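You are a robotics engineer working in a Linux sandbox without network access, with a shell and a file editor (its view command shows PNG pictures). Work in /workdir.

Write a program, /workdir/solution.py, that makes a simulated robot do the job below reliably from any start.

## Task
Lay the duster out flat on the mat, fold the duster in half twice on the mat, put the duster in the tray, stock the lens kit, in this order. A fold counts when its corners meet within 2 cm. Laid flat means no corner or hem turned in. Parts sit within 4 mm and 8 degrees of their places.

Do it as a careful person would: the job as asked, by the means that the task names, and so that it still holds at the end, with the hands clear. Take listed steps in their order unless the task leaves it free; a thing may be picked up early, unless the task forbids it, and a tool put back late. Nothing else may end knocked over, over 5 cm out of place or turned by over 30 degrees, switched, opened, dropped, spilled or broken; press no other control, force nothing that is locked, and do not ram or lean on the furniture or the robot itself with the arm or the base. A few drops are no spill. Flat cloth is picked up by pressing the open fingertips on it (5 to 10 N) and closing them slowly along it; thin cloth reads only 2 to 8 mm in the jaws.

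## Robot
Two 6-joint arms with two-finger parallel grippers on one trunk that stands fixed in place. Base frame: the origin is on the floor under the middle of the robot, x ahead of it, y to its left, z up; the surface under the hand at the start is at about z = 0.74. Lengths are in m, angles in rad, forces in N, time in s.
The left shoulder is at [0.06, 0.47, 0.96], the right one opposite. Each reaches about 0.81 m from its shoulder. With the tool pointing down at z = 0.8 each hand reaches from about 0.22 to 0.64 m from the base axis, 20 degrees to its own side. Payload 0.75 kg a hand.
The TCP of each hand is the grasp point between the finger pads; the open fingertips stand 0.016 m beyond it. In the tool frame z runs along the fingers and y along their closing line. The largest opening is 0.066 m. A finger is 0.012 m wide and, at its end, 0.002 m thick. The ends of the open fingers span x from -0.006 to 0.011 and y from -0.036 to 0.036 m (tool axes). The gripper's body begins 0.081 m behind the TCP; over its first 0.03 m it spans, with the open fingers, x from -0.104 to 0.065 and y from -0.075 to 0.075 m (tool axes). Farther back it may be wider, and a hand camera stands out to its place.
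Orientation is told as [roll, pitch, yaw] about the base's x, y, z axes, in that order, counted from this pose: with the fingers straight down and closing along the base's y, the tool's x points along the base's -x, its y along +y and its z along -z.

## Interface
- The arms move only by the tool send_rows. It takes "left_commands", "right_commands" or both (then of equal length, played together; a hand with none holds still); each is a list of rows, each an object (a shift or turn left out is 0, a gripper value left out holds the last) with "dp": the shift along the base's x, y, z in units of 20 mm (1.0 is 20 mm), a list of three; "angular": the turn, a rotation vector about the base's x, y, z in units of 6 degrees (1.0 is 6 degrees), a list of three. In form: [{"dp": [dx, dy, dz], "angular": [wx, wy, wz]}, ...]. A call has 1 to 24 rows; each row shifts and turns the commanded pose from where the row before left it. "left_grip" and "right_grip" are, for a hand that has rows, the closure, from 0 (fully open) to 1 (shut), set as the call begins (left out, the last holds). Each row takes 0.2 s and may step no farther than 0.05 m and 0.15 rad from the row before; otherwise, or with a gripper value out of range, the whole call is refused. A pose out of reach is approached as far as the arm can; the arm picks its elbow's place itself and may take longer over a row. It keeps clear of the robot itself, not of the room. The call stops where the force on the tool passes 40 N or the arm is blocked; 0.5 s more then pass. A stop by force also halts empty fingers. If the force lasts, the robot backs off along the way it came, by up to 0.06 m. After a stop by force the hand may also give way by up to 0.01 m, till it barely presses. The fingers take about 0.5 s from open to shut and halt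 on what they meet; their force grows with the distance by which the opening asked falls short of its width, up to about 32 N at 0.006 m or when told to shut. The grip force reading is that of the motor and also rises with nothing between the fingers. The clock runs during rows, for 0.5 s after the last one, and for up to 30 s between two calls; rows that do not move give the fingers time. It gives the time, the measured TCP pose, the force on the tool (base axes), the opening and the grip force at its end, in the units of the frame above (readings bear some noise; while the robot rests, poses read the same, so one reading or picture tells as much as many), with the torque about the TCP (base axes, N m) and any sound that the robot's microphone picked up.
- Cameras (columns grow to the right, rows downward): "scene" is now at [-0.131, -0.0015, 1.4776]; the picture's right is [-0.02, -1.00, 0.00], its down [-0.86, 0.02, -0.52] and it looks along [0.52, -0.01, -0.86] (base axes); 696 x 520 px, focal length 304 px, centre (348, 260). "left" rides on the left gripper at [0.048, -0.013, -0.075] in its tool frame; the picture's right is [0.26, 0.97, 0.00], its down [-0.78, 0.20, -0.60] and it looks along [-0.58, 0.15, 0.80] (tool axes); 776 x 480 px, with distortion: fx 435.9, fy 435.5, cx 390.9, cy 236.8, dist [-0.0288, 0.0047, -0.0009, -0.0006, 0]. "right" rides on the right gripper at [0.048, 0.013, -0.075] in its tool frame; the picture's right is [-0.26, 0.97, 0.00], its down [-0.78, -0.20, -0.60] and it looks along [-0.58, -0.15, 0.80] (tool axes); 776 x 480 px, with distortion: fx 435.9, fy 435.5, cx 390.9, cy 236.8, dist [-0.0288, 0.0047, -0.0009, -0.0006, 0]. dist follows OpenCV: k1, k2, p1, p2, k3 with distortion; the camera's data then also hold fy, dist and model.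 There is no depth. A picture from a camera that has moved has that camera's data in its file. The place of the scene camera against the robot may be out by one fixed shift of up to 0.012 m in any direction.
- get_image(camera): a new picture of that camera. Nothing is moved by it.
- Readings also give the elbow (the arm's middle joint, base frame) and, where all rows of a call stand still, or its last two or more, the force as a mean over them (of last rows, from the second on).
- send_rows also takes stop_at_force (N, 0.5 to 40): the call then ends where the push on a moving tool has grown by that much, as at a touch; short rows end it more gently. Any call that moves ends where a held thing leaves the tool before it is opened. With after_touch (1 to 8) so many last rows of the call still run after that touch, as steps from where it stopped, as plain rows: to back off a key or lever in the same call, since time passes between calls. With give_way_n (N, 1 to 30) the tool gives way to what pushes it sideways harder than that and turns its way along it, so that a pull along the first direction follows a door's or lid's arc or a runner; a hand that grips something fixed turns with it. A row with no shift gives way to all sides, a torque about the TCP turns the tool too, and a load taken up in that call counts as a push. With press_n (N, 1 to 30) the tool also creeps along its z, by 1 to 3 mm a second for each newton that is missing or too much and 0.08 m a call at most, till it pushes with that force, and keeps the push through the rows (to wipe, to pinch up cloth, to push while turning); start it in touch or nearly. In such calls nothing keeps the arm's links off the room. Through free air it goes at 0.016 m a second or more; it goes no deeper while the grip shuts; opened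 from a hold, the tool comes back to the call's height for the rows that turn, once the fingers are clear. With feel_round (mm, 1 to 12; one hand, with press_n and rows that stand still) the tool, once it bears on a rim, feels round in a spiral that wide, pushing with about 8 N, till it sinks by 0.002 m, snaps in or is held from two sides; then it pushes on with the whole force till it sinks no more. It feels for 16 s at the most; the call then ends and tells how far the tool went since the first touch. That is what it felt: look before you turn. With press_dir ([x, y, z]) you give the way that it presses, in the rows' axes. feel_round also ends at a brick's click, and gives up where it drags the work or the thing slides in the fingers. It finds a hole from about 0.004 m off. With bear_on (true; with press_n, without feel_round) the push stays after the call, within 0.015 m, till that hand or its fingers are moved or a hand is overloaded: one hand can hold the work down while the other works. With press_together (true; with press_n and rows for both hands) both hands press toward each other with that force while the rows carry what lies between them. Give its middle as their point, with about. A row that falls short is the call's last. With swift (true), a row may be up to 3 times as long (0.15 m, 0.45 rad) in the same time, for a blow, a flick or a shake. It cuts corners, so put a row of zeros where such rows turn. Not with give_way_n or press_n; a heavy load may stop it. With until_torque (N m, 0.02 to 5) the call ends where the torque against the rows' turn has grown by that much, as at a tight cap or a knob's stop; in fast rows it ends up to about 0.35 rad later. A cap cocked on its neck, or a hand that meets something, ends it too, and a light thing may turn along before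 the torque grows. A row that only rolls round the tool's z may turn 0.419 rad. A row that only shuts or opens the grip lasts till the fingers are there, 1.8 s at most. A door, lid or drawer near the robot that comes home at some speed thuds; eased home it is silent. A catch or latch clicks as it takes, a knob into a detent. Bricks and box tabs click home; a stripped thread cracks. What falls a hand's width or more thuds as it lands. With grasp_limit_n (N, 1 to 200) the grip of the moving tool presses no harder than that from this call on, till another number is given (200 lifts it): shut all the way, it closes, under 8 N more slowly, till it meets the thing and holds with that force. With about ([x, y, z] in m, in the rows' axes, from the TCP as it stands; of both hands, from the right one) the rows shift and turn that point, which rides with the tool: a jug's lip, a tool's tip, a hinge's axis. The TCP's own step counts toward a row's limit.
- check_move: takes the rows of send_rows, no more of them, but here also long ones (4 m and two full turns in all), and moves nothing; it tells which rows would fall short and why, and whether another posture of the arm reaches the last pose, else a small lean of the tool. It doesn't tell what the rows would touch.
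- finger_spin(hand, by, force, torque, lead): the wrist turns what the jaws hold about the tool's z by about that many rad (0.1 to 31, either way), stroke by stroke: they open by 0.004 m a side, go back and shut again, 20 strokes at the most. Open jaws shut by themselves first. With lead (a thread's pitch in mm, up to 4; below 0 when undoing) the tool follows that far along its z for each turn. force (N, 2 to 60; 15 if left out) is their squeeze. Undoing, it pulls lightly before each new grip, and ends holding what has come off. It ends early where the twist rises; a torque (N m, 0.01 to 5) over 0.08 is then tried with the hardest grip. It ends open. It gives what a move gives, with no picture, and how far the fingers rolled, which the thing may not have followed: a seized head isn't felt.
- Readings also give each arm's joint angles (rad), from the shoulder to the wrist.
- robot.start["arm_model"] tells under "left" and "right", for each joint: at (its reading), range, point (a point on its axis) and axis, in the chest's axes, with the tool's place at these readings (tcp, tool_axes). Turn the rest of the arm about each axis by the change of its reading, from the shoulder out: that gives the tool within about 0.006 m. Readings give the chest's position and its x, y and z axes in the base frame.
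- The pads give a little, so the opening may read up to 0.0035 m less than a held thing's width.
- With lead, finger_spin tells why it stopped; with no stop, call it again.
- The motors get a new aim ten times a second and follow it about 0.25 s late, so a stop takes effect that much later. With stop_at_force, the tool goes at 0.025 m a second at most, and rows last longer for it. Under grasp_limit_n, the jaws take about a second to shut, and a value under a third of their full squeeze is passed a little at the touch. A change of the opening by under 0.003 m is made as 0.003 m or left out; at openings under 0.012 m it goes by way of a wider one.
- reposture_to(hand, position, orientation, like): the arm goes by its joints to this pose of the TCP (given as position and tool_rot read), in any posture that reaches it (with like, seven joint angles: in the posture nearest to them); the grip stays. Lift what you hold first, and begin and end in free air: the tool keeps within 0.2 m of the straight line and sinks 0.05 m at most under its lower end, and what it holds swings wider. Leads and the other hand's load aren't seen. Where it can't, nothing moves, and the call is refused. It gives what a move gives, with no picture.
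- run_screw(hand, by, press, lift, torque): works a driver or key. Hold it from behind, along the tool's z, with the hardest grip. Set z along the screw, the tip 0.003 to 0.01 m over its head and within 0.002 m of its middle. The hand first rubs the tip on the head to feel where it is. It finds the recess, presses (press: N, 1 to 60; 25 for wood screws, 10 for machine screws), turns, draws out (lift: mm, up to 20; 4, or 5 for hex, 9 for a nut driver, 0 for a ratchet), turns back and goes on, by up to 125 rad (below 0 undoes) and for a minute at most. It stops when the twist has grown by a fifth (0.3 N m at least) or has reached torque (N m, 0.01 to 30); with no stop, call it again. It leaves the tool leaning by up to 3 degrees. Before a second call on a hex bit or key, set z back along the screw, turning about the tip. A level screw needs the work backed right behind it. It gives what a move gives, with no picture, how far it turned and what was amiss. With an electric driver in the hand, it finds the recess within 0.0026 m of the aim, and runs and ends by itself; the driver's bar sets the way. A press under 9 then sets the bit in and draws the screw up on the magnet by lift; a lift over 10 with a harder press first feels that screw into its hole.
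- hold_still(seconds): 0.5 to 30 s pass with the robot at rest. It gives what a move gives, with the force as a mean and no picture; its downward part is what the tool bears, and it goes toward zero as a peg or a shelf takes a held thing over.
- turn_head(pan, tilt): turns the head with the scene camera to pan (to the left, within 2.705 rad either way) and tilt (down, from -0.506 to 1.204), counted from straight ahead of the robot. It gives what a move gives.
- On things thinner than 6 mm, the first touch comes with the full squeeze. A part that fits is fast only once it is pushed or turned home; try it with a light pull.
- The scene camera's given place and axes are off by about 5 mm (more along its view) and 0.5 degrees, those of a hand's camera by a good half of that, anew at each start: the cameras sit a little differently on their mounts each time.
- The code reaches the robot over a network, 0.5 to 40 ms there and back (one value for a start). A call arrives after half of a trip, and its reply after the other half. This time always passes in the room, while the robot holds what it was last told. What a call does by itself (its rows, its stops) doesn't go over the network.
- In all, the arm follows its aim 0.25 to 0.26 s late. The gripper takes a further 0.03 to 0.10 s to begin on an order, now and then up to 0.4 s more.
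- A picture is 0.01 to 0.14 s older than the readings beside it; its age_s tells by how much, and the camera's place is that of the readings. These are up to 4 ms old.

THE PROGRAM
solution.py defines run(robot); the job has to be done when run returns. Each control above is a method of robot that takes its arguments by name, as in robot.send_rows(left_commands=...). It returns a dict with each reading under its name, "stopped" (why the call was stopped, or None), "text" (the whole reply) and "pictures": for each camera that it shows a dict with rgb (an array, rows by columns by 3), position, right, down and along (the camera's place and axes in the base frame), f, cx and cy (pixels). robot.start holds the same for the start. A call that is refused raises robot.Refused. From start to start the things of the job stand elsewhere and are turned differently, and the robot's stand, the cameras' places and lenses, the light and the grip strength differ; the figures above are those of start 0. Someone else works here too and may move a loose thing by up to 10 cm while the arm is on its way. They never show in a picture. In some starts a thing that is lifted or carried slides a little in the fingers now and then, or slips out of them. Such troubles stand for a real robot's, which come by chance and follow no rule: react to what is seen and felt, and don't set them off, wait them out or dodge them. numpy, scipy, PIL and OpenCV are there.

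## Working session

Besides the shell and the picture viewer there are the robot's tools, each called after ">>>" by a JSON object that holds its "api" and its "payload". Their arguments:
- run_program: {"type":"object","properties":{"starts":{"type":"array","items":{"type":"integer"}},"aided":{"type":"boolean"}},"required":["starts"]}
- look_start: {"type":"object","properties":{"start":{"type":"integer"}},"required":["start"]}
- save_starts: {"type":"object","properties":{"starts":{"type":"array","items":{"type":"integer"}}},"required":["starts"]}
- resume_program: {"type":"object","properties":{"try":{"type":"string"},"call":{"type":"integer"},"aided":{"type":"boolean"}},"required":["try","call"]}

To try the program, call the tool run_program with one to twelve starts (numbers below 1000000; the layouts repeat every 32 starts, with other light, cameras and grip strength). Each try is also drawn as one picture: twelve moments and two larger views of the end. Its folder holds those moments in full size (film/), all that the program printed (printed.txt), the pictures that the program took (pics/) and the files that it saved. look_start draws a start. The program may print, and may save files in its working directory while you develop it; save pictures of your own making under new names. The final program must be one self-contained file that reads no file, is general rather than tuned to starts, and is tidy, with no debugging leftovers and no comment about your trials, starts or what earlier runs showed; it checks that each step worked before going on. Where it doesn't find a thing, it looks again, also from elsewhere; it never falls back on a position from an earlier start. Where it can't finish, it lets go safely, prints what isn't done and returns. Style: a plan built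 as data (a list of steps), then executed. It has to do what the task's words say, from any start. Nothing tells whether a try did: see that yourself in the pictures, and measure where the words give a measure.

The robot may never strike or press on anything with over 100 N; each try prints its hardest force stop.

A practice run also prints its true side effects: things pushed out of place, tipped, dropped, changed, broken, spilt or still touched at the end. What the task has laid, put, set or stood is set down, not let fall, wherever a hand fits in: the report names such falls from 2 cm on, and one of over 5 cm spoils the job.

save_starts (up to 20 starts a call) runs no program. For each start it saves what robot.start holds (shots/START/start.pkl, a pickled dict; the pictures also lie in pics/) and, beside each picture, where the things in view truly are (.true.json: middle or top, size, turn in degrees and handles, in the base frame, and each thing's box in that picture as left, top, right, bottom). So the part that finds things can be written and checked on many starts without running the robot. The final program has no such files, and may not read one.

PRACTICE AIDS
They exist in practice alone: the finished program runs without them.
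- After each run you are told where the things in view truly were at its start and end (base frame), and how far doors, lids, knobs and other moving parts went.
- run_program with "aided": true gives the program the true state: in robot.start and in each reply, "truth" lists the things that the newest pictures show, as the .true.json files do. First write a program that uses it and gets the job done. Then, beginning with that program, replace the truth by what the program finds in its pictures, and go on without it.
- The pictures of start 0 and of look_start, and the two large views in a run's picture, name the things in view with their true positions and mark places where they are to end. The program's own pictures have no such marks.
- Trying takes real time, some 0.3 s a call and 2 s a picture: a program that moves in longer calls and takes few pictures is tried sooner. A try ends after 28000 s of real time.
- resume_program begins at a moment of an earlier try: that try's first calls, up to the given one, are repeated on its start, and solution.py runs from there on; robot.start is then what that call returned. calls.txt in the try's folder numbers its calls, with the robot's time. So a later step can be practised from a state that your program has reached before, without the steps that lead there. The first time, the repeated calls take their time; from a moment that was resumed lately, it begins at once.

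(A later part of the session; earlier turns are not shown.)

>>> {"api": "run_program", "payload": {"starts": [208,209,210,211,212,213,214,215,216,217,218,219], "aided": false}}

```text
start 208: the program ran to its end; ended at 3519 s after 2445 calls; force stops 0; side effects: none; picture: runs/130_start208/film.png
truly, at the start (base frame, m): duster middle [0.459, 0.112, 0.759], its own corners [[0.406, 0.169, 0.741], [0.479, 0.109, 0.742], [0.548, 0.006, 0.741], [0.521, 0.143, 0.743]], 20% lying open; mat top [0.463, 0.089, 0.741], turned -90.0 degrees; tray top [0.403, -0.236, 0.744], turned -90.0 degrees; lens spray bottle middle [0.389, -0.39, 0.788], turned 125.0 degrees; lens brush middle [0.6, -0.418, 0.79], turned -67.0 degrees; air blower middle [0.483, -0.431, 0.79], turned -109.0 degrees; swab tube middle [0.645, -0.372, 0.78], turned -143.0 degrees; tray middle [0.435, -0.236, 0.752], turned -90.0 degrees; thumb nut middle [0.348, 0.434, 0.747], turned -90.0 degrees; thumb nut middle [0.423, 0.434, 0.747], turned -90.0 degrees
truly, at the end (base frame, m): duster middle [0.389, 0.094, 0.762], its own corners [[0.452, 0.041, 0.747], [0.384, 0.138, 0.741], [0.389, 0.074, 0.741], [0.368, 0.057, 0.77]], 19% lying open; mat top [0.463, 0.089, 0.741], turned -90.0 degrees; tray top [0.403, -0.236, 0.744], turned -90.0 degrees; lens spray bottle middle [0.389, -0.39, 0.788], turned 125.0 degrees; lens brush middle [0.6, -0.418, 0.79], turned -67.0 degrees; air blower middle [0.483, -0.431, 0.79], turned -109.0 degrees; swab tube middle [0.645, -0.372, 0.78], turned -143.0 degrees; thumb nut middle [0.348, 0.434, 0.747], turned -90.0 degrees; screw terminal middle [0.323, 0.584, 0.756], turned -90.0 degrees; thumb nut middle [0.383, 0.499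, 0.747], turned -90.0 degrees; screw terminal middle [0.323, 0.616, 0.756], turned -90.0 degrees; thumb nut middle [0.423, 0.434, 0.747], turned -90.0 degrees; supply module middle [0.473, 0.544, 0.761], turned -95.0 degrees; tray middle [0.435, -0.236, 0.752], turned -90.0 degrees; clamp bar middle [0.538, 0.439, 0.744], turned 0.0 degrees
did not work: fold the duster once
did not work: fold the duster again
did not work: put the duster in the tray
did not work: fold the duster again
did not work: fold the duster once
did not work: put the duster in the tray
did not work: fold the duster once
did not work: fold the duster again
time is up
did not work: lay the duster out flat
not done: lay the duster out flat
not done: fold the duster once
not done: fold the duster again
not done: put the duster in the tray
not done: stock the lens spray bottle
not done: stock the lens brush
not done: stock the air blower
not done: stock the swab tube

start 209: the program ran to its end; ended at 3417 s after 2378 calls; force stops 0; side effects: none; picture: runs/130_start209/film.png
truly, at the start (base frame, m): duster middle [0.43, 0.106, 0.763], its own corners [[0.381, 0.177, 0.741], [0.452, 0.125, 0.743], [0.518, 0.008, 0.741], [0.396, 0.082, 0.794]], 17% lying open; tray top [0.403, -0.236, 0.744], turned -90.0 degrees; lens spray bottle middle [0.598, -0.444, 0.788], turned -29.0 degrees; lens brush middle [0.63, -0.372, 0.79], turned -103.0 degrees; air blower middle [0.359, -0.412, 0.79], turned -36.0 degrees; swab tube middle [0.623, -0.249, 0.78], turned -29.0 degrees; tray middle [0.435, -0.236, 0.752], turned -90.0 degrees
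truly, at the end (base frame, m): duster middle [0.357, 0.157, 0.748], its own corners [[0.452, 0.237, 0.753], [0.456, 0.236, 0.741], [0.283, 0.209, 0.765], [0.288, 0.206, 0.773]], 27% lying open; mat top [0.463, 0.089, 0.741], turned -90.0 degrees; tray top [0.403, -0.236, 0.744], turned -90.0 degrees; lens spray bottle middle [0.598, -0.444, 0.788], turned -29.0 degrees; lens brush middle [0.63, -0.372, 0.79], turned -103.0 degrees; air blower middle [0.359, -0.412, 0.79], turned -36.0 degrees; swab tube middle [0.623, -0.249, 0.78], turned -29.0 degrees; thumb nut middle [0.348, 0.434, 0.747], turned -90.0 degrees; screw terminal middle [0.323, 0.584, 0.756], turned -90.0 degrees; thumb nut middle [0.383, 0.499, 0.747], turned -90.0 degrees; screw terminal middle [0.323, 0.616, 0.756], turned -90.0 degrees; thumb nut middle [0.423, 0.434, 0.747], turned -90.0 degrees; supply module middle [0.473, 0.544, 0.761], turned -95.0 degrees; tray middle [0.435, -0.236, 0.752], turned -90.0 degrees; clamp bar middle [0.538, 0.439, 0.744], turned 0.0 degrees
did not work: fold the duster again
did not work: put the duster in the tray
did not work: fold the duster once
did not work: fold the duster once
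did not work: fold the duster again
did not work: fold the duster once
did not work: fold the duster again
did not work: fold the duster once
time is up
did not work: fold the duster again
not done: fold the duster again
not done: put the duster in the tray
not done: stock the lens spray bottle
not done: stock the lens brush
not done: stock the air blower
not done: stock the swab tube

start 210: the program ran to its end; ended at 3921 s after 2431 calls; force stops 0; side effects: none; picture: runs/130_start210/film.png
truly, at the start (base frame, m): duster middle [0.42, 0.132, 0.758], its own corners [[0.376, 0.205, 0.741], [0.445, 0.152, 0.741], [0.522, 0.035, 0.741], [0.367, 0.088, 0.741]], 21% lying open; mat top [0.463, 0.189, 0.741], turned -90.0 degrees; tray top [0.403, -0.136, 0.744], turned -90.0 degrees; lens spray bottle middle [0.516, -0.298, 0.788], turned -175.0 degrees; lens brush middle [0.608, -0.312, 0.79], turned -59.0 degrees; air blower middle [0.381, -0.335, 0.79], turned -177.0 degrees; swab tube middle [0.441, -0.304, 0.78], turned 21.0 degrees; tray middle [0.435, -0.136, 0.752], turned -90.0 degrees
truly, at the end (base frame, m): duster middle [0.417, -0.128, 0.749], its own corners [[0.345, -0.057, 0.745], [0.344, -0.06, 0.745], [0.345, -0.055, 0.746], [0.344, -0.059, 0.747]], 24% lying open; mat top [0.463, 0.189, 0.741], turned -90.0 degrees; tray top [0.403, -0.136, 0.744], turned -90.0 degrees; lens spray bottle middle [0.455, -0.317, 0.756], turned 92.0 degrees; lens brush middle [0.608, -0.312, 0.79], turned -59.0 degrees; air blower middle [0.38, -0.334, 0.79], turned -176.0 degrees; swab tube middle [0.365, -0.261, 0.752], turned 87.0 degrees; thumb nut middle [0.348, 0.534, 0.747], turned -90.0 degrees; thumb nut middle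 [0.423, 0.534, 0.747], turned -90.0 degrees; thumb nut middle [0.383, 0.599, 0.747], turned -90.0 degrees; screw terminal middle [0.323, 0.684, 0.756], turned -90.0 degrees; screw terminal middle [0.323, 0.716, 0.756], turned -90.0 degrees; tray middle [0.435, -0.136, 0.752], turned -90.0 degrees; supply module middle [0.473, 0.644, 0.761], turned -95.0 degrees; clamp bar middle [0.538, 0.539, 0.744], turned 0.0 degrees
uster once
did not work: fold the duster once
the lens spray bottle is not in its hole
did not work: stock the lens spray bottle
the lens spray bottle is not in its hole
did not work: stock the lens spray bottle
the lens spray bottle is not in its hole
did not work: stock the lens spray bottle
the lens spray bottle is not in its hole
did not work: stock the lens spray bottle
the lens spray bottle is not in its hole
did not work: stock the lens spray bottle
the lens spray bottle is not in its hole
did not work: stock the lens spray bottle
the lens spray bottle is not in its hole
did not work: stock the lens spray bottle
the lens spray bottle is not in its hole
did not work: stock the lens spray bottle
the lens spray bottle is not in its hole
did not work: stock the lens spray bottle
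the lens spray bottle is not in its hole
did not work: stock the lens spray bottle
the lens spray bottle is not in its hole
did not work: stock the lens spray bottle
the lens spray bottle is not in its hole
did not work: stock the lens spray bottle
the lens spray bottle is not in its hole
did not work: stock the lens spray bottle
the lens spray bottle is not in its hole
did not work: stock the lens spray bottle
the lens spray bottle is not in its hole
did not work: stock the lens spray bottle
the lens spray bottle is not in its hole
did not work: stock the lens spray bottle
the lens spray bottle is not in its hole
did not work: stock the lens spray bottle
the lens spray bottle is not in its hole
did not work: stock the lens spray bottle
the lens spray bottle is not in its hole
did not work: stock the lens spray bottle
the lens spray bottle is not in its hole
did not work: stock the lens spray bottle
the lens spray bottle is not in its hole
did not work: stock the lens spray bottle
the lens spray bottle is not in its hole
did not work: stock the lens spray bottle
the lens spray bottle is not in its hole
did not work: stock the lens spray bottle
the lens spray bottle is not in its hole
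did not work: stock the lens spray bottle
the lens spray bottle is not in its hole
did not work: stock the lens spray bottle
the lens spray bottle is not in its hole
did not work: stock the lens spray bottle
the lens spray bottle is not in its hole
did not work: stock the lens spray bottle
the lens spray bottle is not in its hole
did not work: stock the lens spray bottle
not done: stock the lens spray bottle
not done: stock the lens brush
not done: stock the air blower
not done: stock the swab tube

start 211: the program ran to its end; ended at 3468 s after 2404 calls; force stops 0; side effects: none; picture: runs/130_start211/film.png
truly, at the start (base frame, m): duster middle [0.415, 0.165, 0.76], its own corners [[0.396, 0.244, 0.741], [0.448, 0.173, 0.741], [0.419, 0.023, 0.741], [0.492, 0.141, 0.741]], 22% lying open; mat top [0.463, 0.189, 0.741], turned -90.0 degrees; tray top [0.403, -0.136, 0.744], turned -90.0 degrees; lens spray bottle middle [0.737, -0.311, 0.788], turned 121.0 degrees; lens brush middle [0.471, -0.355, 0.79], turned -102.0 degrees; air blower middle [0.301, -0.322, 0.79], turned -39.0 degrees; swab tube middle [0.661, -0.261, 0.78], turned -6.0 degrees; tray middle [0.435, -0.136, 0.752], turned -90.0 degrees
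truly, at the end (base frame, m): duster middle [0.431, 0.158, 0.743], its own corners [[0.276, 0.229, 0.746], [0.279, 0.231, 0.745], [0.591, 0.231, 0.746], [0.586, 0.23, 0.741]], 51% lying open; mat top [0.463, 0.189, 0.741], turned -90.0 degrees; tray top [0.403, -0.136, 0.744], turned -90.0 degrees; lens spray bottle middle [0.737, -0.311, 0.788], turned 121.0 degrees; lens brush middle [0.471, -0.355, 0.79], turned -102.0 degrees; air blower middle [0.301, -0.322, 0.79], turned -39.0 degrees; swab tube middle [0.661, -0.261, 0.78], turned -6.0 degrees; thumb nut middle [0.348, 0.534, 0.747], turned -90.0 degrees; thumb nut middle [0.423, 0.534, 0.747], turned -90.0 degrees; thumb nut middle [0.383, 0.599, 0.747], turned -90.0 degrees; screw terminal middle [0.323, 0.684, 0.756], turned -90.0 degrees; screw terminal middle [0.323, 0.716, 0.756], turned -90.0 degrees; supply module middle [0.473, 0.644, 0.761], turned -95.0 degrees; clamp bar middle [0.538, 0.539, 0.744], turned 0.0 degrees; tray middle [0.435, -0.136, 0.752], turned -90.0 degrees
did not work: fold the duster again
did not work: fold the duster once
did not work: fold the duster once
did not work: fold the duster again
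did not work: fold the duster once
time is up
did not work: fold the duster once
not done: fold the duster once
not done: fold the duster again
not done: put the duster in the tray
not done: stock the lens spray bottle
not done: stock the lens brush
not done: stock the air blower
not done: stock the swab tube

start 212: the program ran to its end; ended at 1042 s after 715 calls; force stops 0; side effects: none; picture: runs/130_start212/film.png
truly, at the start (base frame, m): duster middle [0.378, 0.142, 0.759], its own corners [[0.37, 0.231, 0.741], [0.42, 0.151, 0.741], [0.394, -0.003, 0.741], [0.316, 0.123, 0.776]], 19% lying open; mat top [0.463, 0.189, 0.741], turned -90.0 degrees; tray top [0.403, -0.136, 0.744], turned -90.0 degrees; lens spray bottle middle [0.655, -0.171, 0.788], turned -108.0 degrees; lens brush middle [0.522, -0.287, 0.79], turned -94.0 degrees; air blower middle [0.566, -0.349, 0.79], turned -21.0 degrees; swab tube middle [0.385, -0.322, 0.78], turned -90.0 degrees; tray middle [0.435, -0.136, 0.752], turned -90.0 degrees
truly, at the end (base frame, m): duster middle [0.399, -0.137, 0.749], its own corners [[0.329, -0.069, 0.745], [0.316, -0.07, 0.75], [0.32, -0.053, 0.746], [0.329, -0.071, 0.745]], 26% lying open; mat top [0.463, 0.189, 0.741], turned -90.0 degrees; tray top [0.4, -0.137, 0.744], turned -90.0 degrees; lens spray bottle middle [0.54, -0.056, 0.792], turned -94.0 degrees; lens brush middle [0.54, -0.108, 0.794], turned -86.0 degrees; air blower middle [0.539, -0.163, 0.794], turned -1.0 degrees; swab tube middle [0.539, -0.219, 0.784], turned -57.0 degrees; thumb nut middle [0.348, 0.534, 0.747], turned -90.0 degrees; thumb nut middle [0.423, 0.534, 0.747], turned -90.0 degrees; thumb nut middle [0.383, 0.599, 0.747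], turned -90.0 degrees; screw terminal middle [0.323, 0.684, 0.756], turned -90.0 degrees; screw terminal middle [0.323, 0.716, 0.756], turned -90.0 degrees; supply module middle [0.473, 0.644, 0.761], turned -95.0 degrees; tray middle [0.432, -0.137, 0.752], turned -90.0 degrees; clamp bar middle [0.538, 0.539, 0.744], turned 0.0 degrees
did not work: put the duster in the tray

start 213: the program ran to its end; ended at 3308 s after 2224 calls; force stops 0; side effects: none; picture: runs/130_start213/film.png
truly, at the start (base frame, m): duster middle [0.458, 0.179, 0.761], its own corners [[0.445, 0.271, 0.741], [0.486, 0.191, 0.744], [0.434, 0.049, 0.742], [0.455, 0.188, 0.779]], 16% lying open; mat top [0.463, 0.139, 0.741], turned -90.0 degrees; tray top [0.403, -0.186, 0.744], turned -90.0 degrees; lens spray bottle middle [0.501, -0.388, 0.788], turned -150.0 degrees; lens brush middle [0.529, -0.328, 0.79], turned -73.0 degrees; air blower middle [0.427, -0.366, 0.79], turned 2.0 degrees; swab tube middle [0.296, -0.332, 0.78], turned -143.0 degrees; tray middle [0.435, -0.186, 0.752], turned -90.0 degrees
truly, at the end (base frame, m): duster middle [0.317, 0.162, 0.729], its own corners [[0.464, 0.015, 0.756], [0.223, 0.009, 0.663], [0.231, 0.308, 0.646], [0.45, 0.328, 0.741]], 74% lying open; mat top [0.463, 0.139, 0.741], turned -90.0 degrees; tray top [0.404, -0.195, 0.744], turned -89.0 degrees; lens spray bottle middle [0.501, -0.388, 0.788], turned -150.0 degrees; lens brush middle [0.529, -0.328, 0.79], turned -73.0 degrees; air blower middle [0.427, -0.366, 0.79], turned 2.0 degrees; swab tube middle [0.296, -0.332, 0.78], turned -143.0 degrees; thumb nut middle [0.348, 0.484, 0.747], turned -90.0 degrees; thumb nut middle [0.383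, 0.549, 0.747], turned -90.0 degrees; thumb nut middle [0.423, 0.484, 0.747], turned -90.0 degrees; screw terminal middle [0.323, 0.634, 0.756], turned -90.0 degrees; screw terminal middle [0.323, 0.666, 0.756], turned -90.0 degrees; supply module middle [0.473, 0.594, 0.761], turned -95.0 degrees; tray middle [0.436, -0.195, 0.752], turned -89.0 degrees; clamp bar middle [0.538, 0.489, 0.744], turned 0.0 degrees
did not work: fold the duster again
did not work: put the duster in the tray
did not work: fold the duster again
did not work: fold the duster again
did not work: fold the duster again
did not work: fold the duster again
did not work: fold the duster again
time is up
did not work: lay the duster out flat
not done: lay the duster out flat
not done: fold the duster once
not done: fold the duster again
not done: put the duster in the tray
not done: stock the lens spray bottle
not done: stock the lens brush
not done: stock the air blower
not done: stock the swab tube

start 214: the program ran to its end; ended at 823 s after 573 calls; force stops 0; side effects: none; picture: runs/130_start214/film.png
truly, at the start (base frame, m): duster middle [0.457, 0.241, 0.758], its own corners [[0.449, 0.321, 0.741], [0.485, 0.245, 0.743], [0.456, 0.104, 0.742], [0.416, 0.242, 0.761]], 17% lying open; mat top [0.463, 0.189, 0.741], turned -90.0 degrees; tray top [0.403, -0.136, 0.744], turned -90.0 degrees; lens spray bottle middle [0.636, -0.139, 0.788], turned 148.0 degrees; lens brush middle [0.656, -0.24, 0.79], turned -103.0 degrees; air blower middle [0.312, -0.326, 0.79], turned 130.0 degrees; swab tube middle [0.46, -0.285, 0.78], turned -65.0 degrees; tray middle [0.435, -0.136, 0.752], turned -90.0 degrees
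truly, at the end (base frame, m): duster middle [0.407, -0.146, 0.749], its own corners [[0.332, -0.074, 0.753], [0.33, -0.071, 0.746], [0.336, -0.066, 0.745], [0.331, -0.075, 0.745]], 25% lying open; mat top [0.463, 0.189, 0.741], turned -90.0 degrees; tray top [0.402, -0.135, 0.744], turned -90.0 degrees; lens spray bottle middle [0.542, -0.054, 0.792], turned 160.0 degrees; lens brush middle [0.542, -0.105, 0.794], turned -77.0 degrees; air blower middle [0.542, -0.159, 0.794], turned 136.0 degrees; swab tube middle [0.543, -0.217, 0.784], turned -44.0 degrees; thumb nut middle [0.348, 0.534, 0.747], turned -90.0 degrees; thumb nut middle [0.423, 0.534, 0.747], turned -90.0 degrees; thumb nut middle [0.383, 0.599, 0.747], turned -90.0 degrees; screw terminal middle [0.323, 0.684, 0.756], turned -90.0 degrees; screw terminal middle [0.323, 0.716, 0.756], turned -90.0 degrees; supply module middle [0.473, 0.644, 0.761], turned -95.0 degrees; tray middle [0.434, -0.135, 0.752], turned -90.0 degrees; clamp bar middle [0.538, 0.539, 0.744], turned 0.0 degrees
did not work: fold the duster again

start 215: the program ran to its end; ended at 811 s after 565 calls; force stops 0; side effects: none; picture: runs/130_start215/film.png
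truly, at the start (base frame, m): duster middle [0.446, 0.129, 0.763], its own corners [[0.374, 0.195, 0.741], [0.45, 0.163, 0.741], [0.53, 0.025, 0.743], [0.449, 0.133, 0.792]], 19% lying open; mat top [0.463, 0.139, 0.741], turned -90.0 degrees; tray top [0.403, -0.186, 0.744], turned -90.0 degrees; lens spray bottle middle [0.506, -0.349, 0.788], turned 103.0 degrees; lens brush middle [0.518, -0.397, 0.79], turned -114.0 degrees; air blower middle [0.67, -0.335, 0.79], turned 48.0 degrees; swab tube middle [0.296, -0.349, 0.78], turned -128.0 degrees; tray middle [0.435, -0.186, 0.752], turned -90.0 degrees
truly, at the end (base frame, m): duster middle [0.424, -0.208, 0.751], its own corners [[0.342, -0.139, 0.748], [0.339, -0.159, 0.748], [0.332, -0.143, 0.745], [0.354, -0.135, 0.747]], 24% lying open; mat top [0.463, 0.139, 0.741], turned -90.0 degrees; tray top [0.419, -0.204, 0.744], turned -90.0 degrees; lens spray bottle middle [0.559, -0.123, 0.792], turned -178.0 degrees; lens brush middle [0.56, -0.175, 0.794], turned -73.0 degrees; air blower middle [0.559, -0.23, 0.794], turned 67.0 degrees; swab tube middle [0.561, -0.287, 0.784], turned -95.0 degrees; thumb nut middle [0.348, 0.484, 0.747], turned -90.0 degrees; thumb nut middle [0.383, 0.549, 0.747], turned -90.0 degrees; thumb nut middle [0.423, 0.484, 0.747], turned -90.0 degrees; screw terminal middle [0.323, 0.634, 0.756], turned -90.0 degrees; screw terminal middle [0.323, 0.666, 0.756], turned -90.0 degrees; supply module middle [0.473, 0.594, 0.761], turned -95.0 degrees; tray middle [0.451, -0.204, 0.752], turned -90.0 degrees; clamp bar middle [0.538, 0.489, 0.744], turned 0.0 degrees
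did not work: fold the duster again

start 216: the program ran to its end; ended at 3404 s after 2350 calls; force stops 0; side effects: none; picture: runs/130_start216/film.png
truly, at the start (base frame, m): duster middle [0.452, 0.032, 0.758], its own corners [[0.412, 0.108, 0.741], [0.479, 0.064, 0.744], [0.509, -0.092, 0.745], [0.405, -0.002, 0.758]], 19% lying open; mat top [0.513, 0.089, 0.741], turned -90.0 degrees; tray top [0.453, -0.236, 0.744], turned -90.0 degrees; lens spray bottle middle [0.387, -0.427, 0.788], turned -139.0 degrees; lens brush middle [0.633, -0.421, 0.79], turned -105.0 degrees; air blower middle [0.695, -0.317, 0.79], turned -176.0 degrees; swab tube middle [0.315, -0.45, 0.78], turned 139.0 degrees; tray middle [0.485, -0.236, 0.752], turned -90.0 degrees
truly, at the end (base frame, m): duster middle [0.437, 0.102, 0.759], its own corners [[0.499, 0.132, 0.741], [0.395, 0.084, 0.744], [0.393, 0.052, 0.742], [0.394, 0.095, 0.741]], 18% lying open; mat top [0.513, 0.089, 0.741], turned -90.0 degrees; tray top [0.453, -0.236, 0.744], turned -90.0 degrees; lens spray bottle middle [0.387, -0.427, 0.788], turned -139.0 degrees; lens brush middle [0.633, -0.421, 0.79], turned -105.0 degrees; air blower middle [0.695, -0.317, 0.79], turned -176.0 degrees; swab tube middle [0.315, -0.45, 0.78], turned 139.0 degrees; thumb nut middle [0.398, 0.434, 0.747], turned -90.0 degrees; screw terminal middle [0.373, 0.584, 0.756], turned -90.0 degrees; thumb nut middle [0.433, 0.499, 0.747], turned -90.0 degrees; thumb nut middle [0.473, 0.434, 0.747], turned -90.0 degrees; supply module middle [0.523, 0.544, 0.761], turned -95.0 degrees; tray middle [0.485, -0.236, 0.752], turned -90.0 degrees
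did not work: put the duster in the tray
did not work: fold the duster once
did not work: fold the duster again
did not work: fold the duster once
did not work: fold the duster again
did not work: fold the duster again
the duster slipped
did not work: fold the duster once
time is up
did not work: lay the duster out flat
not done: lay the duster out flat
not done: fold the duster once
not done: fold the duster again
not done: put the duster in the tray
not done: stock the lens spray bottle
not done: stock the lens brush
not done: stock the air blower
not done: stock the swab tube

start 217: the program ran to its end; ended at 1542 s after 1084 calls; force stops 0; side effects: none; picture: runs/130_start217/film.png
truly, at the start (base frame, m): duster middle [0.433, 0.112, 0.762], its own corners [[0.385, 0.183, 0.741], [0.458, 0.138, 0.753], [0.542, 0.027, 0.741], [0.413, 0.1, 0.798]], 19% lying open; mat top [0.463, 0.089, 0.741], turned -90.0 degrees; tray top [0.403, -0.236, 0.744], turned -90.0 degrees; lens spray bottle middle [0.344, -0.417, 0.788], turned 123.0 degrees; lens brush middle [0.474, -0.38, 0.79], turned -116.0 degrees; air blower middle [0.419, -0.406, 0.79], turned 169.0 degrees; swab tube middle [0.544, -0.415, 0.78], turned 122.0 degrees; tray middle [0.435, -0.236, 0.752], turned -90.0 degrees; leaflet middle [0.794, -0.255, 0.873], turned -94.0 degrees
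truly, at the end (base frame, m): duster middle [0.406, -0.233, 0.748], its own corners [[0.325, -0.151, 0.745], [0.325, -0.152, 0.745], [0.331, -0.174, 0.746], [0.331, -0.176, 0.745]], 26% lying open; mat top [0.463, 0.089, 0.741], turned -90.0 degrees; tray top [0.401, -0.239, 0.744], turned -90.0 degrees; lens spray bottle middle [0.541, -0.159, 0.792], turned 147.0 degrees; lens brush middle [0.542, -0.209, 0.794], turned -100.0 degrees; air blower middle [0.542, -0.263, 0.794], turned -166.0 degrees; swab tube middle [0.542, -0.322, 0.784], turned 175.0 degrees; thumb nut middle [0.348, 0.434, 0.747], turned -90.0 degrees; screw terminal middle [0.323, 0.584, 0.756], turned -90.0 degrees; thumb nut middle [0.383, 0.499, 0.747], turned -90.0 degrees; screw terminal middle [0.323, 0.616, 0.756], turned -90.0 degrees; thumb nut middle [0.423, 0.434, 0.747], turned -90.0 degrees; supply module middle [0.473, 0.544, 0.761], turned -95.0 degrees; tray middle [0.433, -0.239, 0.752], turned -90.0 degrees; clamp bar middle [0.538, 0.439, 0.744], turned 0.0 degrees; backup battery middle [0.573, 0.544, 0.761], turned -86.0 degrees
did not work: put the duster in the tray
did not work: fold the duster again

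start 218: the program ran to its end; ended at 849 s after 585 calls; force stops 0; side effects: none; picture: runs/130_start218/film.png
truly, at the start (base frame, m): duster middle [0.511, 0.167, 0.758], its own corners [[0.461, 0.227, 0.741], [0.529, 0.16, 0.741], [0.6, 0.066, 0.742], [0.491, 0.135, 0.745]], 18% lying open; mat top [0.463, 0.189, 0.741], turned -90.0 degrees; tray top [0.403, -0.136, 0.744], turned -90.0 degrees; lens spray bottle middle [0.436, -0.295, 0.788], turned 12.0 degrees; lens brush middle [0.609, -0.235, 0.79], turned -124.0 degrees; air blower middle [0.516, -0.336, 0.79], turned -64.0 degrees; swab tube middle [0.356, -0.3, 0.78], turned -133.0 degrees; tray middle [0.435, -0.136, 0.752], turned -90.0 degrees
truly, at the end (base frame, m): duster middle [0.409, -0.138, 0.748], its own corners [[0.346, -0.065, 0.745], [0.343, -0.068, 0.745], [0.326, -0.062, 0.746], [0.324, -0.06, 0.745]], 27% lying open; mat top [0.463, 0.189, 0.741], turned -90.0 degrees; tray top [0.404, -0.133, 0.744], turned -90.0 degrees; lens spray bottle middle [0.545, -0.053, 0.792], turned 7.0 degrees; lens brush middle [0.545, -0.105, 0.794], turned -120.0 degrees; air blower middle [0.543, -0.159, 0.794], turned -47.0 degrees; swab tube middle [0.545, -0.217, 0.784], turned -107.0 degrees; thumb nut middle [0.348, 0.534, 0.747], turned -90.0 degrees; thumb nut middle [0.423, 0.534, 0.747], turned -90.0 degrees; thumb nut middle [0.383, 0.599, 0.747], turned -90.0 degrees; screw terminal middle [0.323, 0.684, 0.756], turned -90.0 degrees; screw terminal middle [0.323, 0.716, 0.756], turned -90.0 degrees; supply module middle [0.473, 0.644, 0.761], turned -95.0 degrees; tray middle [0.436, -0.133, 0.752], turned -90.0 degrees; clamp bar middle [0.538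, 0.539, 0.744], turned 0.0 degrees
the duster's layers have parted
did not work: fold the duster again

start 219: the program ran to its end; ended at 3453 s after 2368 calls; force stops 11, the hardest at 51 N; side effects: none; picture: runs/130_start219/film.png
truly, at the start (base frame, m): duster middle [0.39, 0.224, 0.757], its own corners [[0.393, 0.307, 0.741], [0.442, 0.24, 0.743], [0.386, 0.079, 0.743], [0.336, 0.228, 0.741]], 19% lying open; mat top [0.463, 0.189, 0.741], turned -90.0 degrees; tray top [0.403, -0.136, 0.744], turned -90.0 degrees; lens spray bottle middle [0.518, -0.297, 0.788], turned 110.0 degrees; lens brush middle [0.589, -0.336, 0.79], turned -111.0 degrees; air blower middle [0.657, -0.151, 0.79], turned -4.0 degrees; swab tube middle [0.308, -0.306, 0.78], turned 140.0 degrees; tray middle [0.435, -0.136, 0.752], turned -90.0 degrees
truly, at the end (base frame, m): duster middle [0.29, 0.167, 0.72], its own corners [[0.454, 0.293, 0.741], [0.217, 0.307, 0.658], [0.212, 0.047, 0.603], [0.362, 0.01, 0.75]], 55% lying open; mat top [0.463, 0.189, 0.741], turned -90.0 degrees; tray top [0.403, -0.136, 0.744], turned -90.0 degrees; lens spray bottle middle [0.518, -0.297, 0.788], turned 110.0 degrees; lens brush middle [0.589, -0.336, 0.79], turned -111.0 degrees; air blower middle [0.657, -0.151, 0.79], turned -4.0 degrees; swab tube middle [0.308, -0.306, 0.78], turned 140.0 degrees; thumb nut middle [0.348, 0.534, 0.747], turned -90.0 degrees; thumb nut middle [0.423, 0.534, 0.747], turned -90.0 degrees; thumb nut middle [0.383, 0.599, 0.747], turned -90.0 degrees; screw terminal middle [0.323, 0.684, 0.756], turned -90.0 degrees; screw terminal middle [0.323, 0.716, 0.756], turned -90.0 degrees; supply module middle [0.473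, 0.644, 0.761], turned -95.0 degrees; clamp bar middle [0.538, 0.539, 0.744], turned 0.0 degrees; tray middle [0.435, -0.136, 0.752], turned -90.0 degrees
the duster would not lie flat
did not work: lay the duster out flat
time is up
did not work: lay the duster out flat
not done: lay the duster out flat
not done: fold the duster once
not done: fold the duster again
not done: put the duster in the tray
not done: stock the lens spray bottle
not done: stock the lens brush
not done: stock the air blower
not done: stock the swab tube
```

```bash
cd /workdir; python3 final.py; python3 -m py_compile solution.py && diff runs/130_start214/solution.py solution.py; python3 - <<'E'
import numpy as np
for s,c in {212:[[0.329,-0.069],[0.316,-0.07],[0.32,-0.053],[0.329,-0.071]],214:[[0.332,-0.074],[0.33,-0.071],[0.336,-0.066],[0.331,-0.075]],215:[[0.342,-0.139],[0.339,-0.159],[0.332,-0.143],[0.354,-0.135]],217:[[0.325,-0.151],[0.325,-0.152],[0.331,-0.174],[0.331,-0.176]],218:[[0.346,-0.065],[0.343,-0.068],[0.326,-0.062],[0.324,-0.06]]}.items():
    c=np.array(c); print(s,round(np.linalg.norm(c[:,None]-c,axis=2).max()*1000,1))
E
head -5 runs/130_start210/printed.txt; grep -l slipped runs/130_start*/printed.txt
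```

```text
unused globals {'run'}
unused in lies_doubled {'mat'}
2122 lines; longest 125
32c32
< TIME_ALLOWED = 7950  # seconds by the clock, after which the job is given up
---
> TIME_ALLOWED = 25000  # seconds by the clock, after which the job is given up
212 20.1
214 10.3
215 28.3
217 25.7
218 22.6
the duster slipped
did not work: fold the duster once
did not work: fold the duster once
the lens spray bottle is not in its hole
did not work: stock the lens spray bottle
runs/130_start210/printed.txt
runs/130_start216/printed.txt
```

View /workdir/runs/130_start210/film.png

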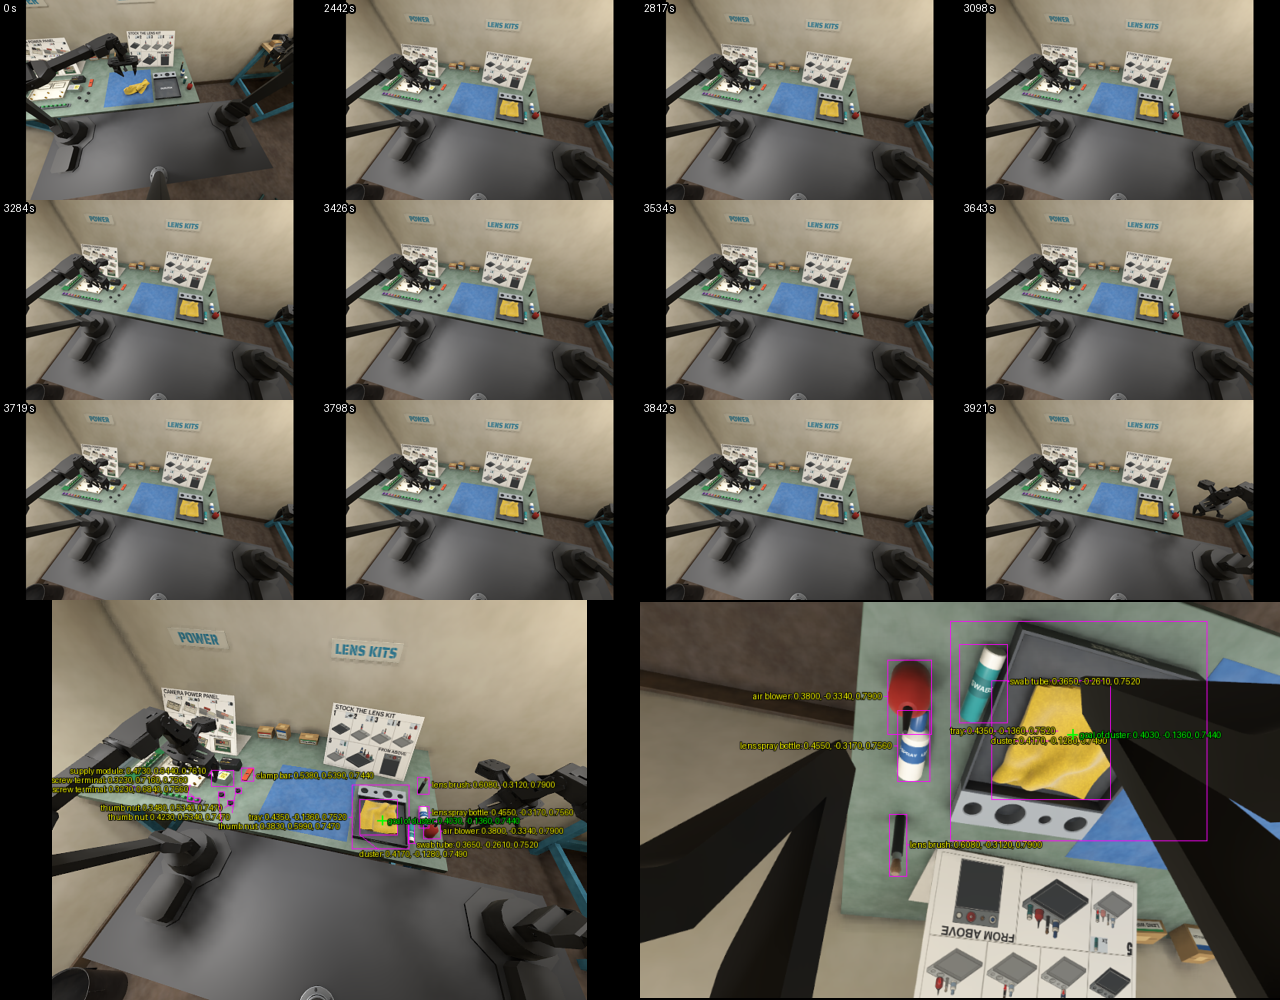

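View /workdir/runs/130_start214/film.png

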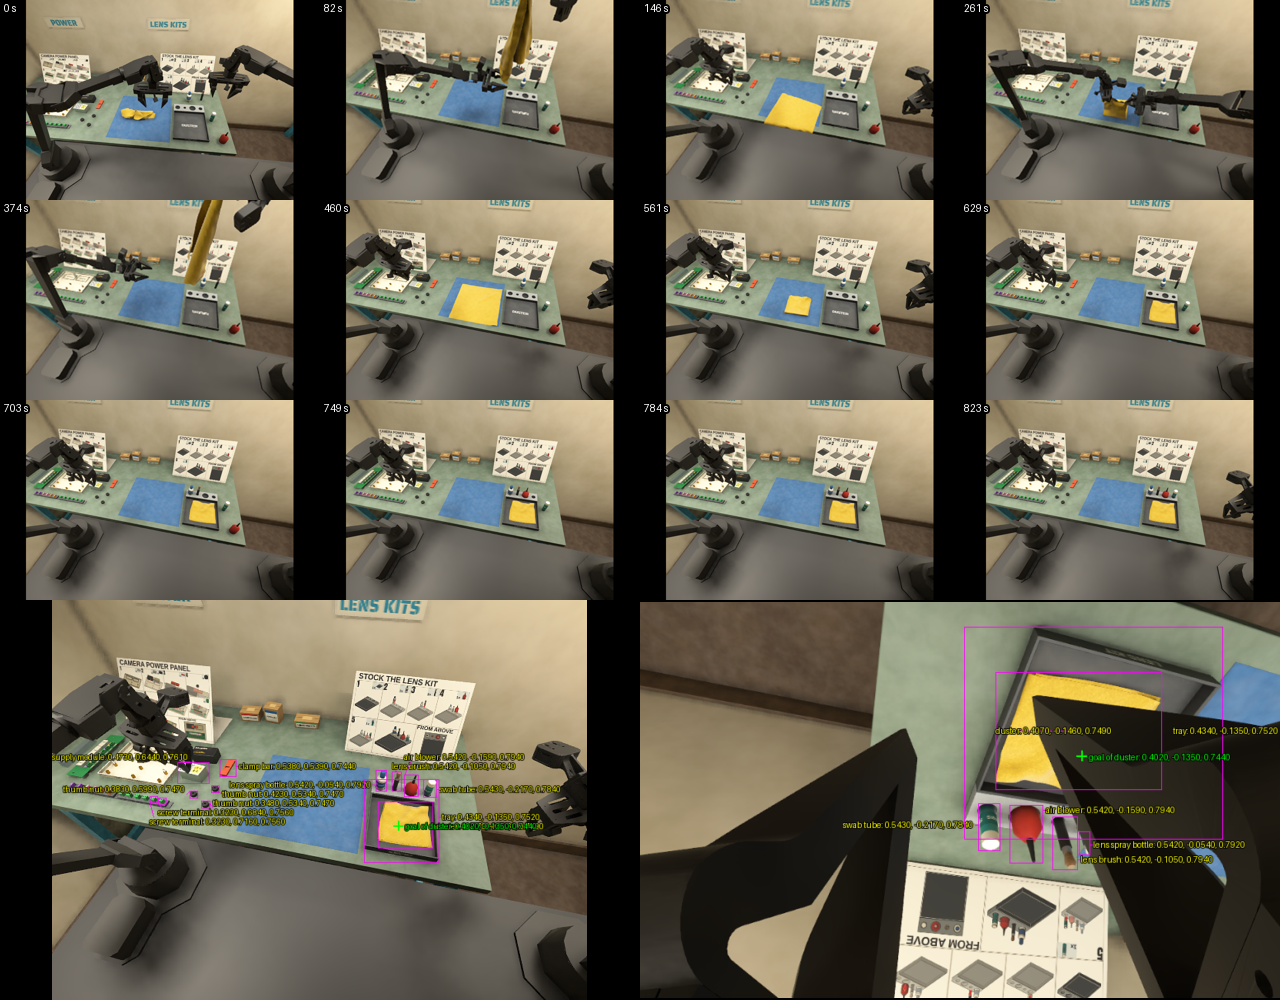

